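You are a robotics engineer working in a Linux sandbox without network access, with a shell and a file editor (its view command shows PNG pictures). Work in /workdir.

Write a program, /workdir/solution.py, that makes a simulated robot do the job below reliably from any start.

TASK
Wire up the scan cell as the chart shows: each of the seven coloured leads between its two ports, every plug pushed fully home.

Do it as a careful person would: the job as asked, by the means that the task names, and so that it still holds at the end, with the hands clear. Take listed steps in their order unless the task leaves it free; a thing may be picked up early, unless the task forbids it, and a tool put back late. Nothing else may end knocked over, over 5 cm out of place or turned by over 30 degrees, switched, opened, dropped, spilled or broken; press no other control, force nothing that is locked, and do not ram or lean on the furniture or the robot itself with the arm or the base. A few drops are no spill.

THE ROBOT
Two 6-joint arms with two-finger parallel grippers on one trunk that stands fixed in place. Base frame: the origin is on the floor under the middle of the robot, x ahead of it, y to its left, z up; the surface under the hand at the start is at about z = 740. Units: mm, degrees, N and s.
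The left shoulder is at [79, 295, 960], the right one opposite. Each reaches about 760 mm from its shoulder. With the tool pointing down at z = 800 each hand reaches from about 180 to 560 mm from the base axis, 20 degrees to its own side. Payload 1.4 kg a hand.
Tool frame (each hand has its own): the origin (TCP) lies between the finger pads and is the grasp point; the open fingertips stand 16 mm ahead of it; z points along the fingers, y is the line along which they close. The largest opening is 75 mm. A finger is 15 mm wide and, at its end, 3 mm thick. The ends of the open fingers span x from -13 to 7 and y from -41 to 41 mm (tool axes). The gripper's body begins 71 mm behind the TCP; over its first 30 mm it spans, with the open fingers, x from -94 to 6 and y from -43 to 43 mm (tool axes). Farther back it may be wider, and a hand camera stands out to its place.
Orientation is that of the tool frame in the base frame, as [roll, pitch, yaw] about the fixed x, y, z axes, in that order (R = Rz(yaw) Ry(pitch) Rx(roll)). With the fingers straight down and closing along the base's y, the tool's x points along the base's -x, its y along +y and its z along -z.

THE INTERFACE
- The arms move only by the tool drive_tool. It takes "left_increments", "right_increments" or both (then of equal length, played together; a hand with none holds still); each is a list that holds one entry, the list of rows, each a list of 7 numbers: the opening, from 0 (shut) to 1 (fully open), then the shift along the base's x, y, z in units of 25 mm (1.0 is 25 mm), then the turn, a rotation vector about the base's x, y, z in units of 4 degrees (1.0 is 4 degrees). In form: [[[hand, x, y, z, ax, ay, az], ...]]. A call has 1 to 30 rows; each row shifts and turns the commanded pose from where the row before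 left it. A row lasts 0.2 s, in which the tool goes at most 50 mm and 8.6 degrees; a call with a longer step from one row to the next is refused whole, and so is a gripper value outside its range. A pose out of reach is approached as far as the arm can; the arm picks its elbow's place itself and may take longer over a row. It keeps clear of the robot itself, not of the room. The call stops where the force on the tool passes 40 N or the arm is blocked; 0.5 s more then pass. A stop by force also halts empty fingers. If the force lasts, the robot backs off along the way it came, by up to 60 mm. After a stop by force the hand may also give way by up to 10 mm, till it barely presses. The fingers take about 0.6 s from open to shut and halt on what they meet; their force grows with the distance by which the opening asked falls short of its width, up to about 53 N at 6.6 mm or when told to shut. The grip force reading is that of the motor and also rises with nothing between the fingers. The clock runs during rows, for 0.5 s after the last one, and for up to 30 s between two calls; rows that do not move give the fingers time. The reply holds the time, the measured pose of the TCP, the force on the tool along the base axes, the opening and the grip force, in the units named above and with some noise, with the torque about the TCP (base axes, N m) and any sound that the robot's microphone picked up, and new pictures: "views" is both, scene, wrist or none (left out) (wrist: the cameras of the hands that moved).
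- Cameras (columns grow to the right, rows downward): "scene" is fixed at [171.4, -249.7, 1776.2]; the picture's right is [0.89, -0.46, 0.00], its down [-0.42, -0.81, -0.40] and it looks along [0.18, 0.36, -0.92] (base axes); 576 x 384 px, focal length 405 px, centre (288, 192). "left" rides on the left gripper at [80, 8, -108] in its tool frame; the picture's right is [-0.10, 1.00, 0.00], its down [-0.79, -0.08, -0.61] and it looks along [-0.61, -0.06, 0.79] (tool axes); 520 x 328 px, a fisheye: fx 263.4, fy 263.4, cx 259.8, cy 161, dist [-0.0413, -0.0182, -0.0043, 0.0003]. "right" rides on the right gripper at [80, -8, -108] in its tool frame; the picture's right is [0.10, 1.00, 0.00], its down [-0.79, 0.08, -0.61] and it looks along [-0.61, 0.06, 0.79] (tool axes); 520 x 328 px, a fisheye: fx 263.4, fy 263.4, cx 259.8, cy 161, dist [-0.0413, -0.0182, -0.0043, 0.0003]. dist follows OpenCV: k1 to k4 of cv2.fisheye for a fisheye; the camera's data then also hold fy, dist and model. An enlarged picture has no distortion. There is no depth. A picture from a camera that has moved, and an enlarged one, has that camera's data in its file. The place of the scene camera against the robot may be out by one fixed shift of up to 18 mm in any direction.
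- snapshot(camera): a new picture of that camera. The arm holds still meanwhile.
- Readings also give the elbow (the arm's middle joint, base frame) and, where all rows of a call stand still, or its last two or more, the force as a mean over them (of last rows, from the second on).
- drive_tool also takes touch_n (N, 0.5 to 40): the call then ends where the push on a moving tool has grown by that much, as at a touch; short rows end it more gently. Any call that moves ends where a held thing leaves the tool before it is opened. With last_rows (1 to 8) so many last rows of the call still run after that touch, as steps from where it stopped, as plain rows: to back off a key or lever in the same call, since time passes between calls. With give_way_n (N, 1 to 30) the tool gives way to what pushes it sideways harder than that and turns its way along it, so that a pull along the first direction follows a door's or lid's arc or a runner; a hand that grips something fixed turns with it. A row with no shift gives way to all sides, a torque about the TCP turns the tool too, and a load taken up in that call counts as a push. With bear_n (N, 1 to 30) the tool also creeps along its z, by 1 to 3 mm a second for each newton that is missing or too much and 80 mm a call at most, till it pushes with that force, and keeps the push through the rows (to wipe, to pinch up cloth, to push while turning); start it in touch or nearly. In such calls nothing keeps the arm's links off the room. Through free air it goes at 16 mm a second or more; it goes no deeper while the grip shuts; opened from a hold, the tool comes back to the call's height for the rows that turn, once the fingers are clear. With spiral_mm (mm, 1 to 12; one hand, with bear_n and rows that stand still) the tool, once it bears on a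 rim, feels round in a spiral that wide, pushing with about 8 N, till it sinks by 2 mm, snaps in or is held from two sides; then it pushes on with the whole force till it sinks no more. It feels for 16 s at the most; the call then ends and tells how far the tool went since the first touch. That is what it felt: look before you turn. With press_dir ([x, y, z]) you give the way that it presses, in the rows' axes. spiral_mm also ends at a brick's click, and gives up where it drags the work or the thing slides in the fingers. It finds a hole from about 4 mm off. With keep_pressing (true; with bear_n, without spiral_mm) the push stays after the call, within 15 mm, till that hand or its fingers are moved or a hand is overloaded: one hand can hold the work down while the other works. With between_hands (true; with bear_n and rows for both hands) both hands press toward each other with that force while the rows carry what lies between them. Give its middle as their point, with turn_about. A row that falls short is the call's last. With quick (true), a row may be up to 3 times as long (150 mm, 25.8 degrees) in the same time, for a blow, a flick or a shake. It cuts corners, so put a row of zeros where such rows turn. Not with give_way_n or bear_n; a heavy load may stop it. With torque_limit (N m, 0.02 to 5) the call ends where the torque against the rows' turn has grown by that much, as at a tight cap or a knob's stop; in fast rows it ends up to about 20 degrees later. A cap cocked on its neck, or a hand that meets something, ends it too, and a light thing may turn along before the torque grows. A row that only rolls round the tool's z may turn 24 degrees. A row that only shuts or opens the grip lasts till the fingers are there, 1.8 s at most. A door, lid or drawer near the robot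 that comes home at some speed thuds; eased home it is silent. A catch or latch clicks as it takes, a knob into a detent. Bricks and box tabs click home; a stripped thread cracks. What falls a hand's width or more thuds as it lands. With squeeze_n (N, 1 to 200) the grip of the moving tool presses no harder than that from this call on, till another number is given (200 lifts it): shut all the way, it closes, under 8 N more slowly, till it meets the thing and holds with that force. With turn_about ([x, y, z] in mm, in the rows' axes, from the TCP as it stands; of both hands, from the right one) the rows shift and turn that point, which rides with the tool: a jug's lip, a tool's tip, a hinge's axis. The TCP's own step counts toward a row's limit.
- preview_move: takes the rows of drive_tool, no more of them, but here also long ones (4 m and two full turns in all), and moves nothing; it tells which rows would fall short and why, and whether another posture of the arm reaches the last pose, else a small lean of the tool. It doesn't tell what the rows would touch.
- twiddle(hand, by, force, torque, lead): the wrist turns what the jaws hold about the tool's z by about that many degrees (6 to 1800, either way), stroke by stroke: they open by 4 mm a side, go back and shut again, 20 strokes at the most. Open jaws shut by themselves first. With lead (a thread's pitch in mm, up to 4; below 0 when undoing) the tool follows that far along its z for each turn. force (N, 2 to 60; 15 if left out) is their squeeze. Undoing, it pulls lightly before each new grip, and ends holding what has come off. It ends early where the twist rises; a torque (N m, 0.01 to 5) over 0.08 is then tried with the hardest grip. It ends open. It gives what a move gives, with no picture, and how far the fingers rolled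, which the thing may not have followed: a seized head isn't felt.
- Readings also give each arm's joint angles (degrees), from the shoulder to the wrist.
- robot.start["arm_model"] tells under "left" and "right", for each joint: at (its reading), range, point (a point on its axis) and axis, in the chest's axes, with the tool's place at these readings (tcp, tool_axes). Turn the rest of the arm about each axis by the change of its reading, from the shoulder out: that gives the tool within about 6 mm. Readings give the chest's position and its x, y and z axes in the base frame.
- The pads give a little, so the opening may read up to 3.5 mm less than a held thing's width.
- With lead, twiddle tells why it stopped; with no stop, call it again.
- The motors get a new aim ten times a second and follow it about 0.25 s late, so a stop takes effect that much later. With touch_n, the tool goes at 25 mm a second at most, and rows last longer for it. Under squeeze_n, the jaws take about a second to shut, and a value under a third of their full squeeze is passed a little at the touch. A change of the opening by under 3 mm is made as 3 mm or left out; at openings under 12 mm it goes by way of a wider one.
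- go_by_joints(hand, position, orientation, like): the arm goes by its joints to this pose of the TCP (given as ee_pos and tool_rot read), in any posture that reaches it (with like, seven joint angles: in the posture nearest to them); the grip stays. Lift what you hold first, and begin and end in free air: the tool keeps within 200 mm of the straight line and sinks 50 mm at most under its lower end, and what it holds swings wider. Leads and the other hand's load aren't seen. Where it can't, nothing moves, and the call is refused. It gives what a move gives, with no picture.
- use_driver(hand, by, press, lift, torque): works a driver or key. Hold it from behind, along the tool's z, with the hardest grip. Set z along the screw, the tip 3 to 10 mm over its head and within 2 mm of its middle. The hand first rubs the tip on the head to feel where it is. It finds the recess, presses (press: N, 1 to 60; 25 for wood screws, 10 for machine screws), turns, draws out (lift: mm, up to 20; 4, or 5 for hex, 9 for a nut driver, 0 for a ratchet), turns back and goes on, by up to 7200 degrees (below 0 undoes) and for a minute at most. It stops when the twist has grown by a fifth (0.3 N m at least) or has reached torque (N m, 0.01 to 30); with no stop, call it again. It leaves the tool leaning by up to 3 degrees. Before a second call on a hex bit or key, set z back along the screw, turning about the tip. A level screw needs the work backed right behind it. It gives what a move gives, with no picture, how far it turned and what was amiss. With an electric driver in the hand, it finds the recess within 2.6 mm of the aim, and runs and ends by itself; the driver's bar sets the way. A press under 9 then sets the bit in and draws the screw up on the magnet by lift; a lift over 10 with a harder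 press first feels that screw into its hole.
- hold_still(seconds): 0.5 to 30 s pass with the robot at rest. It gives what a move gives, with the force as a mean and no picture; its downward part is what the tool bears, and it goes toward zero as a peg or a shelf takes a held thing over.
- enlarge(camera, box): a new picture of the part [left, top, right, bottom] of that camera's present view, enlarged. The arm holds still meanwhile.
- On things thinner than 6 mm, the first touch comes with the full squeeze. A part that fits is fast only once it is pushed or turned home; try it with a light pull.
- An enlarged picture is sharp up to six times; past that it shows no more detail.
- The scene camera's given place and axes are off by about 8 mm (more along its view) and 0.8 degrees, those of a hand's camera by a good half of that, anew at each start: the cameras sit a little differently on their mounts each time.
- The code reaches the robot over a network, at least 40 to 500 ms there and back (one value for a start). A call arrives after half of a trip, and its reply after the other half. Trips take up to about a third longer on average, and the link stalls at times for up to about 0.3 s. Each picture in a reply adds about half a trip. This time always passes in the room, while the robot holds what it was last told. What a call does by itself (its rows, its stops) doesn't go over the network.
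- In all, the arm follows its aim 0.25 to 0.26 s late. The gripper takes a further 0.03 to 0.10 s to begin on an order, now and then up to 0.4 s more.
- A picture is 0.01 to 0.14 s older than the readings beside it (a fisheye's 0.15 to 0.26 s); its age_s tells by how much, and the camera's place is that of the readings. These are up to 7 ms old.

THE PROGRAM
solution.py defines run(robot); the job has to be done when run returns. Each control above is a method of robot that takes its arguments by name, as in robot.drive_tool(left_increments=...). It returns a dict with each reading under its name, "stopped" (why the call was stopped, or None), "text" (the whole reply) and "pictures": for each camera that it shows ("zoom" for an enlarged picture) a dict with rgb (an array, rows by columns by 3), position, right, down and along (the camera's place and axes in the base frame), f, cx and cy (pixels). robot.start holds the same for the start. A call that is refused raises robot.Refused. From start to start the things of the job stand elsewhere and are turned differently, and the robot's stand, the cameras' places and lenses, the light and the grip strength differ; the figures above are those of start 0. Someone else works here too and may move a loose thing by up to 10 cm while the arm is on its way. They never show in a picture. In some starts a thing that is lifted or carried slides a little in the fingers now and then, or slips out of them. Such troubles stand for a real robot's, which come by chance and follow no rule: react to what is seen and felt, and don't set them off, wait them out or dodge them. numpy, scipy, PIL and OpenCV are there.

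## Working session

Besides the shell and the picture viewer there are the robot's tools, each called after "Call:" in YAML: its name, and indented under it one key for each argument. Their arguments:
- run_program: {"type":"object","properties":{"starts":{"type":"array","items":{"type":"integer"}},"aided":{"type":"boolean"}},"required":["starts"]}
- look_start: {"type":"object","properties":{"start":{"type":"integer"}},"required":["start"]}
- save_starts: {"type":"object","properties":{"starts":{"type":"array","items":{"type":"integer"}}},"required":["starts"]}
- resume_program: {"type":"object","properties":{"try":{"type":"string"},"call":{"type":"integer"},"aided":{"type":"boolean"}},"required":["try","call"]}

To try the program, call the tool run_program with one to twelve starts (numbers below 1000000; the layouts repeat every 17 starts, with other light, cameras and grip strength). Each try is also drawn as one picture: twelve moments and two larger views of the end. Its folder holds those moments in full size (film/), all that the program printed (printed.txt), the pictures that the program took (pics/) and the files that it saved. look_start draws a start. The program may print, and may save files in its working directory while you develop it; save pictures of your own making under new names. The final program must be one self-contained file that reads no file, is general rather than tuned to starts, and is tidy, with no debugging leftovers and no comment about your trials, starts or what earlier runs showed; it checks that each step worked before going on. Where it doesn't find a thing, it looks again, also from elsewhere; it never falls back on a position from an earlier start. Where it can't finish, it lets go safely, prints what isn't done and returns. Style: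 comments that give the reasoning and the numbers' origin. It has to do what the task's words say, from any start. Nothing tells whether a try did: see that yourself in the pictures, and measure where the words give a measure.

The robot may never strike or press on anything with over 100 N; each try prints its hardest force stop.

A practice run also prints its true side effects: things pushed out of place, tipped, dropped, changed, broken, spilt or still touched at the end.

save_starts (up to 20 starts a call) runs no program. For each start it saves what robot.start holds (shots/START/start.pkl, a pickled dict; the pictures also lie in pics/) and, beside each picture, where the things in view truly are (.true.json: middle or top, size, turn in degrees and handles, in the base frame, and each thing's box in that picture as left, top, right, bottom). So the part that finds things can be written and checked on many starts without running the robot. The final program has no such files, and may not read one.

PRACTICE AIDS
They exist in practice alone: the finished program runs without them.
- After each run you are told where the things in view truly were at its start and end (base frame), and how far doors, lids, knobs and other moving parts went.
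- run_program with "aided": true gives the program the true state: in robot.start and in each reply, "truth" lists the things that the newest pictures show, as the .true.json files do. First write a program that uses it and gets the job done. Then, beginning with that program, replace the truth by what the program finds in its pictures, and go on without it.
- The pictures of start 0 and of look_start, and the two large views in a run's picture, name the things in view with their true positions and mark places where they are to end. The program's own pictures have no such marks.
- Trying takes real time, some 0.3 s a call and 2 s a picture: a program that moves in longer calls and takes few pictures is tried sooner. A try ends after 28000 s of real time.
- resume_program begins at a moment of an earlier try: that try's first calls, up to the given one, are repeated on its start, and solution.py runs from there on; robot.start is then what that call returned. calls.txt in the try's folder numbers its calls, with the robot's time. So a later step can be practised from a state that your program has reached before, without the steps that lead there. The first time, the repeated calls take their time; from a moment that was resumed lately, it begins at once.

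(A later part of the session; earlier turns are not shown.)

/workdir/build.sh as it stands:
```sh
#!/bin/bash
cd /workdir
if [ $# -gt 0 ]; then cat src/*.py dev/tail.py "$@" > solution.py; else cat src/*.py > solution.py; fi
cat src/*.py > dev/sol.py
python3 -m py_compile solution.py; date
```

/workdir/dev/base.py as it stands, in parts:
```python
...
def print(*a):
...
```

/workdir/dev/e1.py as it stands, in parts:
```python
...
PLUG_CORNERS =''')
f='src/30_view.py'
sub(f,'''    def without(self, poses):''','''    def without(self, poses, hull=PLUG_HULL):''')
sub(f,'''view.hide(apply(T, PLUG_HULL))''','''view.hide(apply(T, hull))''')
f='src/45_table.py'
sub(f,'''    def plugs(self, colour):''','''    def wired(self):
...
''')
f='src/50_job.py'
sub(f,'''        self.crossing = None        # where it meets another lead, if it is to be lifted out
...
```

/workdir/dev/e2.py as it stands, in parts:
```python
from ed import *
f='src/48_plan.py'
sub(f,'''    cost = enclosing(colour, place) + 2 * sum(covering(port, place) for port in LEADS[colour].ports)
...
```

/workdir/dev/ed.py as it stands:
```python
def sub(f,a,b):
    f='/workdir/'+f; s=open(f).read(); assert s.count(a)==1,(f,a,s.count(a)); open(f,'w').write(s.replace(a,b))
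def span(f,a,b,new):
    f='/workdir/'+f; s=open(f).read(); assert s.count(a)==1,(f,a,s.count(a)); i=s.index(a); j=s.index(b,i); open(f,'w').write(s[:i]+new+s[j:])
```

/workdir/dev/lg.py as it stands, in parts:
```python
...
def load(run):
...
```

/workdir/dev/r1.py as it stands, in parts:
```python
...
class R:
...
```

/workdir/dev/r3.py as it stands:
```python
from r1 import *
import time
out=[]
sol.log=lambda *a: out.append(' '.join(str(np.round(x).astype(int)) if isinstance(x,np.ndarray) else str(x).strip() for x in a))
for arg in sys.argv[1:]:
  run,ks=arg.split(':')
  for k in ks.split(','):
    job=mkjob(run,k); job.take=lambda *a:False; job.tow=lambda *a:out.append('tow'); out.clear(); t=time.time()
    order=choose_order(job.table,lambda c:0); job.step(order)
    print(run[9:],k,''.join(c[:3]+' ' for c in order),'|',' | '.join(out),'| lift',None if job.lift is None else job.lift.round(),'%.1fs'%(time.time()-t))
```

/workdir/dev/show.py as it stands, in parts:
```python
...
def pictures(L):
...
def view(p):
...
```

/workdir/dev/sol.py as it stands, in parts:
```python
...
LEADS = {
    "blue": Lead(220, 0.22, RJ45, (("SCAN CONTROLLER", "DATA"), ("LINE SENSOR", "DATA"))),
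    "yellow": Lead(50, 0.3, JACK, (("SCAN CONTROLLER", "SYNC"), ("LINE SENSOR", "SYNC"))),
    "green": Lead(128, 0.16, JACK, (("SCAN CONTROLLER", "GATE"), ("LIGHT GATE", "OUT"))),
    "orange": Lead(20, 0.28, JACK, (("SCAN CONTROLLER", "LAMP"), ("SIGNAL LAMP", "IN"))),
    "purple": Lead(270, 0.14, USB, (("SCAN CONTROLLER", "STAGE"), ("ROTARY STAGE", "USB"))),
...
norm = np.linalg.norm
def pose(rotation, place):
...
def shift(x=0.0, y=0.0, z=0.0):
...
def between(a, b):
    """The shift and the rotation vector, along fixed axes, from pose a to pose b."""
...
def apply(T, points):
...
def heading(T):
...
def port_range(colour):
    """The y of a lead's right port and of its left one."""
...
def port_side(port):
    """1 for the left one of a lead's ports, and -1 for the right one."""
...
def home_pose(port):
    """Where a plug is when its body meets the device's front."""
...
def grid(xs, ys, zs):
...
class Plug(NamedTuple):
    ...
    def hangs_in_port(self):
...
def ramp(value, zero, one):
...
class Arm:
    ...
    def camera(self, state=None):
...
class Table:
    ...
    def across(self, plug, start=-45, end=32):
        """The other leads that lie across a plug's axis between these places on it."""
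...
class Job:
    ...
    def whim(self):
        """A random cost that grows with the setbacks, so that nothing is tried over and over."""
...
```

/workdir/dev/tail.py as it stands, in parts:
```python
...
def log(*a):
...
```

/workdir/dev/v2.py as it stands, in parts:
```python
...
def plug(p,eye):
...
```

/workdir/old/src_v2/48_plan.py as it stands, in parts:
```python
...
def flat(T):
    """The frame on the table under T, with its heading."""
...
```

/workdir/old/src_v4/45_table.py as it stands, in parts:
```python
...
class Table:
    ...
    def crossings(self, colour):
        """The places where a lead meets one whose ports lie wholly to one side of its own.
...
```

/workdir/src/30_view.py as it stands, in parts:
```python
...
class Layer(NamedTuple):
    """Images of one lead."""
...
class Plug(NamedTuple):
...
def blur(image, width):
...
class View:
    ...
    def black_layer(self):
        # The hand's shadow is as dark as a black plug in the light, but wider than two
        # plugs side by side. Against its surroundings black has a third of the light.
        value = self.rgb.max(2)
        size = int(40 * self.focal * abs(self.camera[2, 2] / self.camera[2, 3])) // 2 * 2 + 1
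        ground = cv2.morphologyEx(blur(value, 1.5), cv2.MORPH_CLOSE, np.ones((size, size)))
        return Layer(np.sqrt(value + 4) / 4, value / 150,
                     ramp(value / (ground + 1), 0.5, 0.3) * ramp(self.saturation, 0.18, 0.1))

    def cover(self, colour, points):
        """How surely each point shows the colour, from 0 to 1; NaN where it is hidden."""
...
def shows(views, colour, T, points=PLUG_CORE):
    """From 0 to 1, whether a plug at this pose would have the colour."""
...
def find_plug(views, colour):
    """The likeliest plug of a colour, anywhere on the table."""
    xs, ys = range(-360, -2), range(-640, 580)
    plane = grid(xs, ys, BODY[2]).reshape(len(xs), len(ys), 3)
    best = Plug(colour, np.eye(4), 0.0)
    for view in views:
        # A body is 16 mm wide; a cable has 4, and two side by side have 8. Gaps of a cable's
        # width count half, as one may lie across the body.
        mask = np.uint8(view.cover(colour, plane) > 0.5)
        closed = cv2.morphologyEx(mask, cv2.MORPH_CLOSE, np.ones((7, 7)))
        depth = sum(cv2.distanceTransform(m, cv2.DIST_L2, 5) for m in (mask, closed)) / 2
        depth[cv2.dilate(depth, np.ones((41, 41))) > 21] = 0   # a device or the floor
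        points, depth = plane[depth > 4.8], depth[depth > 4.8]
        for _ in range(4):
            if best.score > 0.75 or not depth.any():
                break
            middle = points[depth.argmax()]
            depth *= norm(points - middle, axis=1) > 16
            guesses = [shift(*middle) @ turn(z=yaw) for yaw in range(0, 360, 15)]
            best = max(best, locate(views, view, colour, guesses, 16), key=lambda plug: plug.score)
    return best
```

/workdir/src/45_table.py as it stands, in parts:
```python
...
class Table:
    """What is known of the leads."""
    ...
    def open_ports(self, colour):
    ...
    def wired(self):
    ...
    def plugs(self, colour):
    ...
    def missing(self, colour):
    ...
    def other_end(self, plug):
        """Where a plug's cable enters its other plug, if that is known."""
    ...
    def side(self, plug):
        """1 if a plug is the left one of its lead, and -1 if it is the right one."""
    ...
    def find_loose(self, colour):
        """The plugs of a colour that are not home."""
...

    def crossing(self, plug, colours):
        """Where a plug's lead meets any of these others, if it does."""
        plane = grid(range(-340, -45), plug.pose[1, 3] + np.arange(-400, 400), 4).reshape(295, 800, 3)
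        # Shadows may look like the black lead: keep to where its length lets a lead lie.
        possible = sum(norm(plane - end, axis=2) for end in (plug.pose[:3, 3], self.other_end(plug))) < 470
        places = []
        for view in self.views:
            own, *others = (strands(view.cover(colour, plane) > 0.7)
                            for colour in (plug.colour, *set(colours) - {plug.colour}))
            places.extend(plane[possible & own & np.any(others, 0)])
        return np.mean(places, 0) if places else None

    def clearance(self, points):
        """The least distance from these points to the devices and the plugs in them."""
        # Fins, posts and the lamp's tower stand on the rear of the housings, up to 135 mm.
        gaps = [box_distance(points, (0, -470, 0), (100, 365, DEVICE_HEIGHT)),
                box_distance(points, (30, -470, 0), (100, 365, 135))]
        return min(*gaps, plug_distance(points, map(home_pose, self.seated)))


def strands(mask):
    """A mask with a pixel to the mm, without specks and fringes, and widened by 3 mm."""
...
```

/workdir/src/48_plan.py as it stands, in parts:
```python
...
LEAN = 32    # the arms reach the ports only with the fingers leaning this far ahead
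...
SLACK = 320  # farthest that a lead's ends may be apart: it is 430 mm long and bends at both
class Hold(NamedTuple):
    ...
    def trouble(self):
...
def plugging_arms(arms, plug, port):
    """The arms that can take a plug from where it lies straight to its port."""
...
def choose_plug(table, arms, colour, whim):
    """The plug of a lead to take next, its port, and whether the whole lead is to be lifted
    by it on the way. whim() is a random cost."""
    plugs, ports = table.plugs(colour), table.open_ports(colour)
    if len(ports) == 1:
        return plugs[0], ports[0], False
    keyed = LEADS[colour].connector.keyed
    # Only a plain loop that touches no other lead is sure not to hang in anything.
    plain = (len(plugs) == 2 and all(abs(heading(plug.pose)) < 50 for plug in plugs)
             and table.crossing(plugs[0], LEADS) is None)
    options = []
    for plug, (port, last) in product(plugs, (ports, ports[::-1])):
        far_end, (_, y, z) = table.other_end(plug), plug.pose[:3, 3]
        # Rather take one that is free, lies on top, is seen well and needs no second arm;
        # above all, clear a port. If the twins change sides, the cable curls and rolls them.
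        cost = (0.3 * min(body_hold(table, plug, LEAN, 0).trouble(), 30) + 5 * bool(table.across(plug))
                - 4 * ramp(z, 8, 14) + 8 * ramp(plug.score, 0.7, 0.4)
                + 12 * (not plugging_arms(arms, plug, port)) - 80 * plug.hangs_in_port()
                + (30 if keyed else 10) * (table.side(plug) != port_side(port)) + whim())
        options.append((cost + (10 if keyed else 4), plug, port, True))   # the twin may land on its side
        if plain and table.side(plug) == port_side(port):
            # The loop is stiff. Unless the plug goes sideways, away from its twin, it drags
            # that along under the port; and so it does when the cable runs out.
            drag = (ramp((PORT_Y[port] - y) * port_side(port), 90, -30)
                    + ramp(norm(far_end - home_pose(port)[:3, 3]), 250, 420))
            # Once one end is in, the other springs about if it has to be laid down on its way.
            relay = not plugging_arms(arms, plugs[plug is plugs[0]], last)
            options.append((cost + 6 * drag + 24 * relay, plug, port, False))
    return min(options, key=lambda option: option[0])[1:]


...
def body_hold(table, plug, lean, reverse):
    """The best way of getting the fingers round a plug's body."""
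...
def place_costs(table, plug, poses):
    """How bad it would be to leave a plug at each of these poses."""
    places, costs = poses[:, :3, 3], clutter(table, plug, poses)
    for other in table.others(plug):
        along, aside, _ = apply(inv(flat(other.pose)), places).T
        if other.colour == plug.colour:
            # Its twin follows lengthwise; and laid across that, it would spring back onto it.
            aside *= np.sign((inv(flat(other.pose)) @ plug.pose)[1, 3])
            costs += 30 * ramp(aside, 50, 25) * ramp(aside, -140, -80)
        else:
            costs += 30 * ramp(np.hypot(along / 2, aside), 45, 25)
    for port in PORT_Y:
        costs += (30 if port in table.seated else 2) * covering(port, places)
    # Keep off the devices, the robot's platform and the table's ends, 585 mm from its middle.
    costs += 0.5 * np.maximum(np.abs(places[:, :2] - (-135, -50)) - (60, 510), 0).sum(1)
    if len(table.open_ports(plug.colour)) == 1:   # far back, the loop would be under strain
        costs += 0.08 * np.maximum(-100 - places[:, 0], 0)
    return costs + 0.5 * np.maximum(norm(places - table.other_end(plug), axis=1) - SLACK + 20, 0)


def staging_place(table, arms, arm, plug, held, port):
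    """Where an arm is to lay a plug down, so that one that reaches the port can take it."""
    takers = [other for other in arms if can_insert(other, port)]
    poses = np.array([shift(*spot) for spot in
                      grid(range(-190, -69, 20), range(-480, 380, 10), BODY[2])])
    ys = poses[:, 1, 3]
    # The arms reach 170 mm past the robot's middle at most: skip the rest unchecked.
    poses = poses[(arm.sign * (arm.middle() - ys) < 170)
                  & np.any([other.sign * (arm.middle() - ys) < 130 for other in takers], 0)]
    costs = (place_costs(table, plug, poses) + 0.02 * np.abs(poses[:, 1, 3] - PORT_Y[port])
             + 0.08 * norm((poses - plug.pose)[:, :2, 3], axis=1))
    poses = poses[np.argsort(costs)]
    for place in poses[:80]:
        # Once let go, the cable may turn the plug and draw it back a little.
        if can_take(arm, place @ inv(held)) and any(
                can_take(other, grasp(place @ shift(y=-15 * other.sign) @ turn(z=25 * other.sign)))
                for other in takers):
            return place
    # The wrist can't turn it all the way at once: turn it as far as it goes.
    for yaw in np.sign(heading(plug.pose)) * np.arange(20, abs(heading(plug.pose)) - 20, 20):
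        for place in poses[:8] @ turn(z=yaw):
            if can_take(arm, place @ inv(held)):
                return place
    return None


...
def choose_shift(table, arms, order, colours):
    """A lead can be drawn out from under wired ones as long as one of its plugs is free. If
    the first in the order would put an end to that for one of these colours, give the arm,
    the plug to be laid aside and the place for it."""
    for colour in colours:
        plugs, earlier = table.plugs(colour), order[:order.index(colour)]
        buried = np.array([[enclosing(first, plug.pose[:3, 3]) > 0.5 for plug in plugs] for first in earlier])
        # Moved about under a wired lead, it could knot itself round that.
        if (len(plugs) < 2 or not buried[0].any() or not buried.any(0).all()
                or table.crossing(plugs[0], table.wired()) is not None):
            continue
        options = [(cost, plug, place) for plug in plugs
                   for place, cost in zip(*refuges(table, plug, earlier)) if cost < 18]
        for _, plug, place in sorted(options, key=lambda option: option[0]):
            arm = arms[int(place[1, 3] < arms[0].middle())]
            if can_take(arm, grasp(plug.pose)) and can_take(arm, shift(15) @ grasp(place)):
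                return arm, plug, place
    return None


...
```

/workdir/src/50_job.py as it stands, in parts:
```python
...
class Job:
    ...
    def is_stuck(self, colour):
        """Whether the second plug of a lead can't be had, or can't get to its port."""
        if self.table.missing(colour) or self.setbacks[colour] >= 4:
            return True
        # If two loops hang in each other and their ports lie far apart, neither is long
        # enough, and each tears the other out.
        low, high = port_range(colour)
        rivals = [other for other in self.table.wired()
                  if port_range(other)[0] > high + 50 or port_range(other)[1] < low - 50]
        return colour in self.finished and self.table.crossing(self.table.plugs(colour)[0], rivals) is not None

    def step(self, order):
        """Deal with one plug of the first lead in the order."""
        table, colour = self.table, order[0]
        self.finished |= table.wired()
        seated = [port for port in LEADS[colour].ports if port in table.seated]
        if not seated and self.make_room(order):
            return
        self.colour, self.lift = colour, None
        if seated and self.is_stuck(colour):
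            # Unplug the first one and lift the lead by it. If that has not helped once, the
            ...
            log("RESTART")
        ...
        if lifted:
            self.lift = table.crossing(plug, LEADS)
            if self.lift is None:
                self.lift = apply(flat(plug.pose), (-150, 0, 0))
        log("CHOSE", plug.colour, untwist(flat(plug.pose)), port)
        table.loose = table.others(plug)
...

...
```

View /workdir/tmp/a.png

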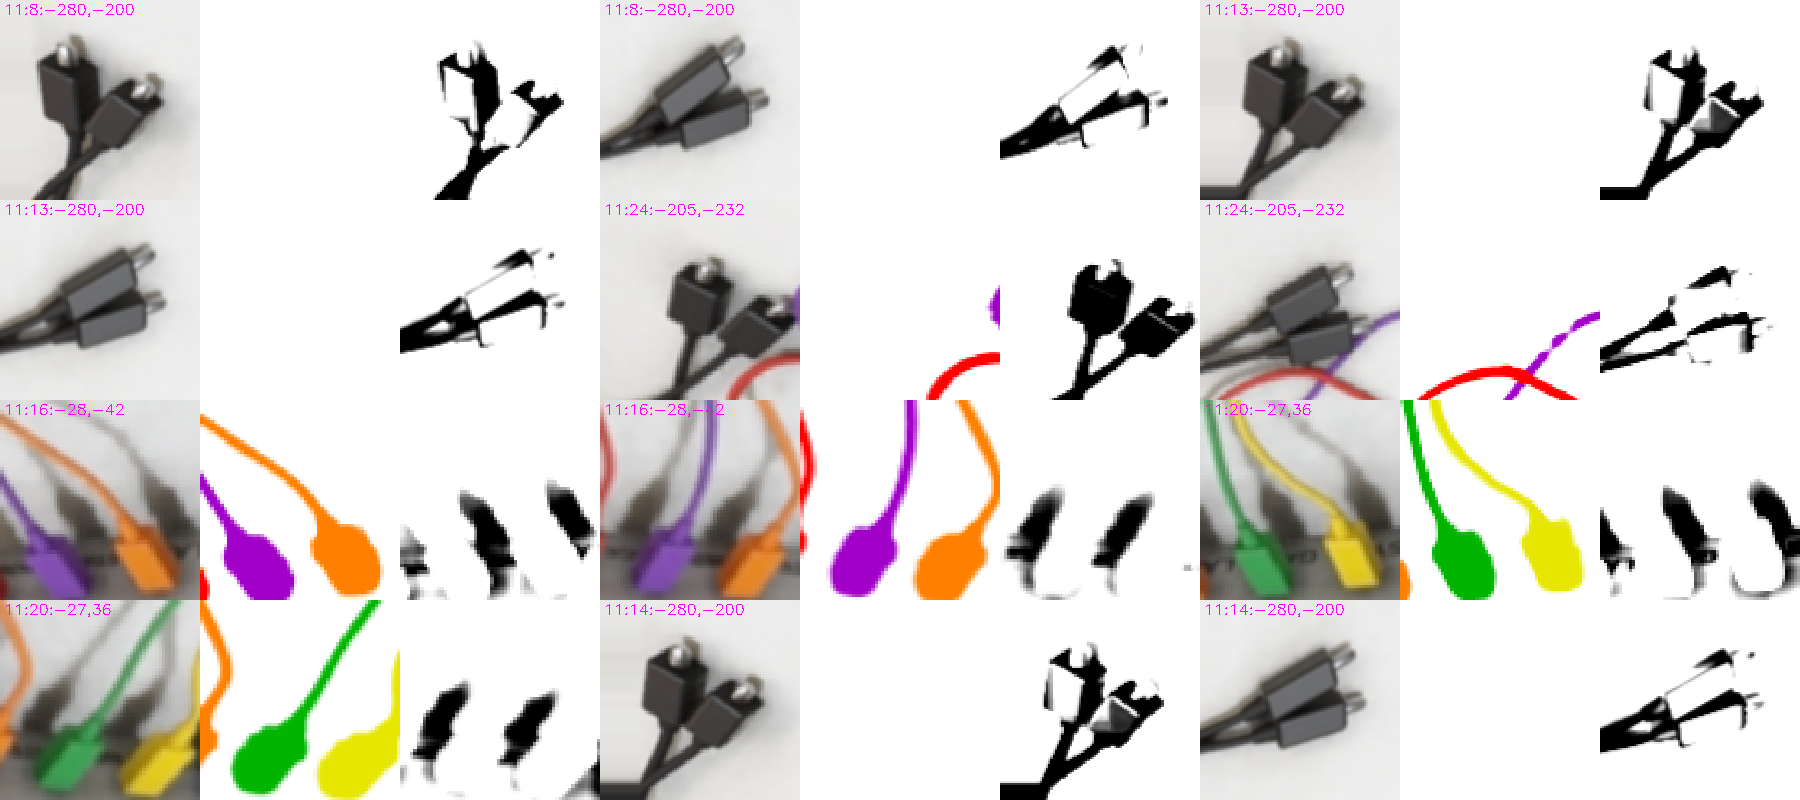

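```bash
cd /workdir/dev; cat > e3.py <<'E'
from ed import *
f='src/30_view.py'
span(f,'''        size = int(40 * self.focal''','''        return Layer(np.sqrt(value''','''        smooth, ground = blur(value, 1.5), np.zeros_like(value)
        for rows in np.array_split(np.arange(len(value)), 5):   # the table's scale changes with the row
            ray = self.camera[:3, :3] @ (0, rows.mean() - self.centre[1], self.focal)
            size = max(int(-22 * ray[2] / self.camera[2, 3]), 5) * 2 + 1
            ground[rows] = cv2.morphologyEx(smooth, cv2.MORPH_CLOSE, np.ones((size, size)))[rows]
''')
sub(f,'''    xs, ys = range(-360, -2), range(-640, 580)
''','''    xs, ys = range(-350, -2), range(-620, 520)
''')
sub(f,'''        points, depth = plane[depth > 4.8]''','''        if colour == "black":   # the shadows under seated plugs look alike, but have no cable
            parts = cv2.connectedComponents(cv2.dilate(mask * (plane[..., 0] < -20), np.ones((9, 9))))[1]
            depth *= np.isin(parts, parts[(plane[..., 0] < -75) & (mask > 0)])
        points, depth = plane[depth > 4.8]''')
f='src/45_table.py'
span(f,'''    def crossing(''','''    def clearance''','''    def crossings(self, plug):
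        """The other leads that a plug's lead meets, and where."""
        plane = grid(range(-340, -45), plug.pose[1, 3] + np.arange(-400, 400), 4).reshape(295, 800, 3)
        # Shadows may look like the black lead: keep to where its length lets a lead lie.
        possible = sum(norm(plane - end, axis=2) for end in (plug.pose[:3, 3], self.other_end(plug))) < 470
        masks = {colour: np.array([strands(view.cover(colour, plane) > 0.7) for view in self.views])
                 for colour in LEADS}
        own = masks.pop(plug.colour) & possible
        return {colour: plane[(own & mask).any(0)].mean(0) for colour, mask in masks.items()
                if (own & mask).any()}

    def rivals(self, colour):
        """The leads from which one has to be freed before it is wired. If two loops hang in
        each other and their ports lie far apart, neither is long enough. A loose one that
        is near can be dragged along, and be freed when its own turn comes."""
        low, high = port_range(colour)
        near = {plug.colour for plug in self.loose if abs(plug.pose[1, 3] - (low + high) / 2) < 290}
        return {other for other in LEADS if other not in near
                and (port_range(other)[0] > high + 50 or port_range(other)[1] < low - 50)}

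''')
f='src/48_plan.py'
span(f,'''    # Only a plain loop''','''    options = []
    for plug, (port''','''    met = set(table.crossings(plugs[0]))
    # Lifting draws a lead out from the wired ones and undoes its twists. But a loose lead
    # that hangs in it may be carried off, and a keyed twin may land on its side.
    lifting = (16 if keyed else 4) + 25 * bool(met - table.wired())
    leaving = (100 * bool(met & table.rivals(colour)) + 18 * bool(met & table.wired())
               + 18 * any(abs(heading(plug.pose)) > 50 for plug in plugs))
''')
span(f,'''        options.append((cost + (10 if keyed''','''            # The loop is stiff''','''        options.append((cost + lifting, plug, port, True))
        if len(plugs) == 2:
''')
sub(f,'''cost + 6 * drag''','''cost + leaving + 6 * drag''')
sub(f,'''table.crossing(plugs[0], table.wired()) is not None):''','''table.wired() & set(table.crossings(plugs[0]))):''')
sub(f,'''    if len(table.open_ports(plug.colour)) == 1:   # far back, the loop would be under strain
        costs += 0.08 * np.maximum(-100 - places[:, 0], 0)
    return costs + 0.5 * np.maximum(norm(places - table.other_end(plug), axis=1) - SLACK + 20, 0)
''','''    if len(table.open_ports(plug.colour)) == 1:   # far back or far off, the lead would be under strain
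        costs += (0.08 * np.maximum(-100 - places[:, 0], 0)
                  + 0.5 * np.maximum(norm(places - table.other_end(plug), axis=1) - SLACK + 20, 0))
    return costs
''')
sub(f,'''place @ shift(y=-15 * other.sign) @ turn''','''place @ shift(10, -20 * other.sign) @ turn''')
f='src/50_job.py'
span(f,'''        if self.table.missing(colour) or self.setbacks[colour] >= 4:''','''    def step(self''','''        table = self.table
        return (table.missing(colour) or self.setbacks[colour] >= 4 or colour in self.finished
                and table.rivals(colour) & set(table.crossings(table.plugs(colour)[0])))

''')
span(f,'''            self.lift = table.crossing(plug, LEADS)''','''        log("CHOSE"''','''            self.lift = np.mean([*table.crossings(plug).values(), apply(flat(plug.pose), (-150, 0, 0))], 0)
''')
E
python3 e3.py; cd ..; bash build.sh dev/none.py; cd dev; python3 r3.py 018_start3:2,4,6,8,10 018_start6:2,10,12 018_start7:6,19 018_start9:9,12,22 018_start11:2,4 018_start14:6,14 018_start12:4 019_start9:12 019_start2:10 019_start8:6; cat > f1.py <<'E'
# re-detect one colour in all surveys and print differences
from r1 import *
c=sys.argv[1]
for run in sys.argv[2:]:
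    L=load(run); P=pictures(L)
    for k,note in enumerate(r[2] for r in L if r[0]=='note' and 'views' in r[2]):
        t=Table(); t.seated=note['seated']; t.views=[view(P[n]) for n in note['views']]
        old=[Plug(*p) for p in note['loose'] if p[0]==c]; new=t.find_loose(c)
        sh=[round(shows(t.views,c,home_pose(p)),2) for p in LEADS[c].ports if p in t.seated]
        fm=lambda ps:' '.join('(%.0f,%.0f,%.0f;%.0f)'%(*p.pose[:2,3],heading(p.pose),10*p.score) for p in ps)
        if len(old)!=len(new) or min(sh,default=1)<.7 or any(min(norm(between(a.pose,b.pose)[:3])+50*abs(a.score-b.score) for b in new)>6 for a in old): print(run,k,fm(old),'->',fm(new),sh)
E
python3 f1.py black 019_start11 018_start3 019_start8 018_start12
```

```text
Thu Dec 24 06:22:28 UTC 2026
3 2 blu yel red pur ora gre bla  | CHOSE blue [-88 187   0   0   0  34] ('LINE SENSOR', 'DATA') | DIRECT left 32 0 True | lift None 0.9s
3 4 yel red pur ora gre bla  | CHOSE yellow [ -82 -145    0    0    0  -36] ('LINE SENSOR', 'SYNC') | DIRECT left 32 0 True | lift None 0.9s
3 6 pur bla red ora gre  | CHOSE purple [-133 -378    0    0    0  -19] ('SCAN CONTROLLER', 'STAGE') | DIRECT right 32 0 True | lift None 0.9s
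3 8 bla red ora gre  | CHOSE black [-113 -259    0    0    0  -51] ('POWER SUPPLY', 'B') | DIRECT right 32 0 True | lift [-170. -187.    2.] 1.2s
3 10 bla red ora gre  | CHOSE black [-165 -401    0    0    0  -62] ('POWER SUPPLY', 'B') | DIRECT right 32 0 True | lift [-197. -246.    2.] 1.2s
6 2 blu yel red pur ora gre bla  | CHOSE blue [-68 173   0   0   0 -18] ('LINE SENSOR', 'DATA') | DIRECT left 32 0 True | lift None 1.0s
6 10 blu yel red pur ora gre bla  | CHOSE blue [-224  209    0    0    0   -2] ('LINE SENSOR', 'DATA') | RELAY left 10 0 [-190  190    0] | lift None 1.2s
6 12 blu red pur ora gre bla  | CHOSE blue [-224  209    0    0    0   -2] ('LINE SENSOR', 'DATA') | RELAY left 10 0 [-190  190    0] | lift None 1.1s
7 6 yel pur bla red ora gre  | CHOSE yellow [-102 -113    0    0    0  -32] ('LINE SENSOR', 'SYNC') | DIRECT left 32 0 True | lift None 0.9s
7 19 gre  | CHOSE green [-184  234    0    0    0  -14] ('SCAN CONTROLLER', 'GATE') | DIRECT left 32 0 True | lift [-264.  255.    2.] 1.1s
9 9 yel pur bla red ora gre  | CHOSE yellow [ -74 -169    0    0    0   28] ('LINE SENSOR', 'SYNC') | DIRECT left 32 0 True | lift [-193. -224.    2.] 1.2s
9 12 pur bla red ora gre  | CHOSE purple [-115 -389    0    0    0    2] ('ROTARY STAGE', 'USB') | DIRECT right 32 0 True | lift [-264. -394.    0.] 1.3s
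9 22 red ora gre  | CHOSE red [-168  -53    0    0    0  -40] ('SCAN CONTROLLER', 'POWER') | DIRECT left 32 0 True | lift None 1.0s
11 2 blu yel pur bla red ora gre  | CHOSE blue [-90 176   0   0   0  23] ('LINE SENSOR', 'DATA') | DIRECT left 32 0 True | lift None 1.0s
11 4 yel pur bla red ora gre  | CHOSE yellow [-137 -147    0    0    0   17] ('SCAN CONTROLLER', 'SYNC') | DIRECT right 32 0 True | lift [-236. -164.    3.] 1.6s
14 6 red yel pur ora gre bla  | CLEAR black [ -74 -328    0    0    0   -2] | to [-110 -458  -25] | lift None 0.7s
14 14 pur gre bla  | CHOSE purple [-150 -336    0    0    0  -21] ('SCAN CONTROLLER', 'STAGE') | DIRECT right 32 0 True | lift None 0.9s
12 4 yel pur bla red ora gre  | CHOSE yellow [-123 -156    0    0    0  -28] ('LINE SENSOR', 'SYNC') | DIRECT left 32 0 True | lift [-222. -114.    3.] 1.4s
9 12 red ora  | CHOSE red [-143  -57    0    0    0  -26] ('POWER SUPPLY', 'A') | DIRECT right 32 0 True | lift None 1.0s
2 10 red ora gre  | CHOSE red [-148  -73    0    0    0  -19] ('POWER SUPPLY', 'A') | DIRECT right 32 0 True | lift None 0.9s
8 6 red pur bla ora gre  | CHOSE red [-70 -64   0   0   0   9] ('POWER SUPPLY', 'A') | DIRECT right 32 0 True | lift [-219.  -87.    0.] 1.3s
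019_start11 7 (-240,-293,-73;6) (-272,-233,-63;5) -> (-274,-193,107;7) (-286,-207,135;10) []
019_start11 8 (-31,75,-162;5) (-14,104,180;8) -> (-285,-207,135;8) (-274,-193,114;9) []
019_start11 9 (-23,107,171;4) (-41,75,-10;8) -> (-290,-209,116;8) (-288,-198,121;9) []
019_start11 10 (-18,102,-173;5) (-43,75,-174;8) -> (-289,-209,115;7) (-290,-192,120;9) []
019_start11 11 (-14,60,-171;6) (-267,-225,121;6) -> (-274,-194,111;8) (-285,-202,124;9) []
019_start11 12 (-224,-319,-53;6) (-11,104,179;5) -> (-289,-209,116;8) (-289,-192,121;9) []
019_start11 13 (-6,-53,155;6) (-16,60,-170;5) -> (-286,-204,126;7) (-274,-194,113;9) []
019_start11 14 (-22,-34,20;5) (-26,-13,167;6) -> (-291,-210,123;8) (-289,-198,121;9) []
019_start11 15 (-224,-315,-57;5) (-267,-226,-75;5) -> (-289,-196,121;7) (-275,-195,114;9) []
019_start11 16 (-28,-42,23;6) (-229,-320,-55;5) -> (-287,-204,120;8) (-273,-196,106;10) []
019_start11 17 (-18,102,-170;6) (-43,75,-177;8) -> (-287,-204,120;8) (-273,-195,106;10) []
019_start11 18 (-17,103,-176;5) (-32,76,0;7) -> (-287,-204,120;8) (-273,-196,105;9) []
019_start11 19 (-32,-42,19;5) (-230,-322,-51;5) -> (-273,-196,105;9) (-286,-203,119;8) []
019_start11 20 (-24,2,18;6) (-27,36,29;6) -> (-273,-196,105;8) (-286,-203,119;8) []
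019_start11 21 (-28,-3,22;6) (-22,27,168;7) -> (-287,-204,120;8) (-273,-196,106;10) []
019_start11 22 (-241,-297,-64;6) (10,-62,-6;5) -> (-287,-204,120;8) (-273,-196,105;10) []
018_start3 9 (-97,-218,-20;8) (-125,-232,-51;5) -> (-97,-218,-19;8) (-127,-233,-59;7) []
018_start3 20 (-15,105,-180;3) -> (-222,-280,-26;4) [np.float64(0.92)]
018_start3 24 (-3,-646,-19;4) ->  [np.float64(0.94)]
018_start3 25 (-19,106,177;4) ->  [np.float64(0.93)]
018_start3 27 (-18,106,175;3) -> (-181,-238,-73;4) [np.float64(0.93)]
018_start3 29 (-150,-191,29;5) -> (-150,-192,30;4) [np.float64(0.94)]
019_start8 13 (-65,-208,23;9) (-265,-456,-72;6) -> (-65,-208,23;9) (-265,-456,-72;10) []
019_start8 14 (-65,-208,23;9) (-265,-456,-72;7) -> (-65,-208,24;9) (-265,-456,-72;10) []
018_start12 10 (-224,-298,75;9) (-17,61,-171;5) -> (-224,-298,75;9) []
018_start12 11 (-224,-299,75;10) (-18,101,-172;5) -> (-224,-299,75;10) (-93,-238,44;5) []
018_start12 14 (-176,-285,62;10) (-18,101,-174;5) -> (-176,-285,62;10) (-92,-237,46;4) []
```

```bash
cd /workdir/dev; cat > e4.py <<'E'
from ed import *
f='src/48_plan.py'
span(f,'''        # Rather take one that is free''','''        if len(plugs) == 2:''','''        # Rather take one that is free, lies on top, is seen well and needs no second arm;
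        # above all, clear a port.
        cost = (0.3 * min(body_hold(table, plug, LEAN, 0).trouble(), 30) + 5 * bool(table.across(plug))
                - 4 * ramp(z, 8, 14) + 8 * ramp(plug.score, 0.7, 0.4)
                + 12 * (not plugging_arms(arms, plug, port)) - 80 * plug.hangs_in_port() + whim())
        # If the twins change sides, the cable twists and may roll one over.
        swapped = table.side(plug) != port_side(port)
        cost += (20 if keyed else 2) * swapped
        options.append((cost + lifting + 8 * swapped, plug, port, True))
''')
E
python3 e4.py; cd ..; bash build.sh dev/none.py; cd dev; python3 r3.py 018_start3:4,6 018_start7:6 018_start9:12 019_start6:3 019_start1:5,8 019_start2:4 019_start8:3; sed -n '/^def choose_plug/,/^def crowding/p' ../src/48_plan.py; grep -B12 -A4 "force on" ../runs/019_start11/out.txt | cut -c1-170
```

```text
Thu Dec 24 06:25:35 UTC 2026
3 4 yel red pur ora gre bla  | CHOSE yellow [ -82 -145    0    0    0  -36] ('LINE SENSOR', 'SYNC') | DIRECT left 32 0 True | lift None 1.0s
3 6 pur bla red ora gre  | CHOSE purple [-133 -378    0    0    0  -19] ('SCAN CONTROLLER', 'STAGE') | DIRECT right 32 0 True | lift None 1.1s
7 6 yel pur bla red ora gre  | CHOSE yellow [-102 -113    0    0    0  -32] ('LINE SENSOR', 'SYNC') | DIRECT left 32 0 True | lift None 0.9s
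9 12 pur bla red ora gre  | CHOSE purple [-115 -389    0    0    0    2] ('ROTARY STAGE', 'USB') | DIRECT right 32 0 True | lift [-264. -394.    0.] 1.6s
6 3 yel red pur ora gre bla  | CHOSE yellow [-129 -123    0    0    0   -5] ('LINE SENSOR', 'SYNC') | DIRECT left 32 0 True | lift None 1.2s
1 5 yel pur bla red ora gre  | CHOSE yellow [ -99 -178    0    0    0   14] ('SCAN CONTROLLER', 'SYNC') | DIRECT left 32 0 True | lift [-246. -222.    2.] 1.6s
1 8 pur bla red ora gre  | CHOSE purple [ -55 -392    0    0    0    3] ('ROTARY STAGE', 'USB') | DIRECT right 32 0 True | lift None 1.0s
2 4 yel pur bla red ora gre  | CHOSE yellow [ -97 -179    0    0    0    7] ('SCAN CONTROLLER', 'SYNC') | DIRECT left 32 0 True | lift [-246. -198.    0.] 1.2s
8 3 yel red pur bla ora gre  | CHOSE yellow [ -58 -143    0    0    0    4] ('SCAN CONTROLLER', 'SYNC') | DIRECT left 32 0 True | lift [-208. -153.    0.] 1.9s
def choose_plug(table, arms, colour, whim):
    """The plug of a lead to take next, its port, and whether the whole lead is to be lifted
    by it on the way. whim() is a random cost."""
    plugs, ports = table.plugs(colour), table.open_ports(colour)
    if len(ports) == 1:
        return plugs[0], ports[0], False
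    keyed = LEADS[colour].connector.keyed
    met = set(table.crossings(plugs[0]))
    # Lifting draws a lead out from the wired ones and undoes its twists. But a loose lead
    # that hangs in it may be carried off, and a keyed twin may land on its side.
    lifting = (16 if keyed else 4) + 25 * bool(met - table.wired())
    leaving = (100 * bool(met & table.rivals(colour)) + 18 * bool(met & table.wired())
               + 18 * any(abs(heading(plug.pose)) > 50 for plug in plugs))
    options = []
    for plug, (port, last) in product(plugs, (ports, ports[::-1])):
        far_end, (_, y, z) = table.other_end(plug), plug.pose[:3, 3]
        # Rather take one that is free, lies on top, is seen well and needs no second arm;
        # above all, clear a port.
        cost = (0.3 * min(body_hold(table, plug, LEAN, 0).trouble(), 30) + 5 * bool(table.across(plug))
                - 4 * ramp(z, 8, 14) + 8 * ramp(plug.score, 0.7, 0.4)
                + 12 * (not plugging_arms(arms, plug, port)) - 80 * plug.hangs_in_port() + whim())
        # If the twins change sides, the cable twists and may roll one over.
        swapped = table.side(plug) != port_side(port)
        cost += (20 if keyed else 2) * swapped
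        options.append((cost + lifting + 8 * swapped, plug, port, True))
        if len(plugs) == 2:
            # The loop is stiff. Unless the plug goes sideways, away from its twin, it drags
            # that along under the port; and so it does when the cable runs out.
            drag = (ramp((PORT_Y[port] - y) * port_side(port), 90, -30)
                    + ramp(norm(far_end - home_pose(port)[:3, 3]), 250, 420))
            # Once one end is in, the other springs about if it has to be laid down on its way.
            relay = not plugging_arms(arms, plugs[plug is plugs[0]], last)
            options.append((cost + leaving + 6 * drag + 24 * relay, plug, port, False))
    return min(options, key=lambda option: option[0])[1:]


def crowding(table, neighbours, tool, opening):
404    gentle 15.80
407    snag 0.91 0.00
407    pick True 15.00
409    held 0.90 [-0.1 -0.1 -0.0  0.2  0.3  0.1] 1.00
411      row left True 0.88 185 tip moved [-0.2 -0.8  0.4] [-0.1 -0.0 -0.1]
411    dry [-2.7 -1.8  6.1] [-0.6 -1.2 -0.4]
413      row left True 0.88 168 tip moved [-0.2 -0.1 -0.0] [ 0.0  0.0 -0.1]
413    dry [-6.0 -1.1 -0.2] [-0.0  0.1  0.1]
414    entry [2.4 0.3 0.3] [-4.1  0.8  0.9]
415    depth 8.63 [0.2 2.9] [-8.9  1.5 -1.3]
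416    ! stopped in row 11 (left hand): the arm was blocked; the commanded pose is now the measured one
416    pushed [11.1  0.5  2.3] [-2.5  0.2  0.6]
417    ! stopped in row 9 (left hand): the force on the tool passed its limit at 44 N (the readings are from after the stop); the commanded pose is now the measured one
417    pushed [13.9  0.7  2.5] [-3.7 -0.4  0.2]
418    MISSED
420    held 0.90 [ 0.1  0.0  0.4  0.1  0.1 -0.1] 1.00
422      row left True 0.91 166 tip moved [-0.3 -0.7  0.2] [-0.0  0.0 -0.1]
```

```bash
cd /workdir; wc -l src/*.py; cat build.sh
```

```text
  175 src/10_head.py
  204 src/20_shapes.py
  342 src/30_view.py
  252 src/40_arm.py
  142 src/45_table.py
  359 src/48_plan.py
  487 src/50_job.py
 1961 total
#!/bin/bash
cd /workdir
if [ $# -gt 0 ]; then cat src/*.py dev/tail.py "$@" > solution.py; else cat src/*.py > solution.py; fi
cat src/*.py > dev/sol.py
python3 -m py_compile solution.py; date
```

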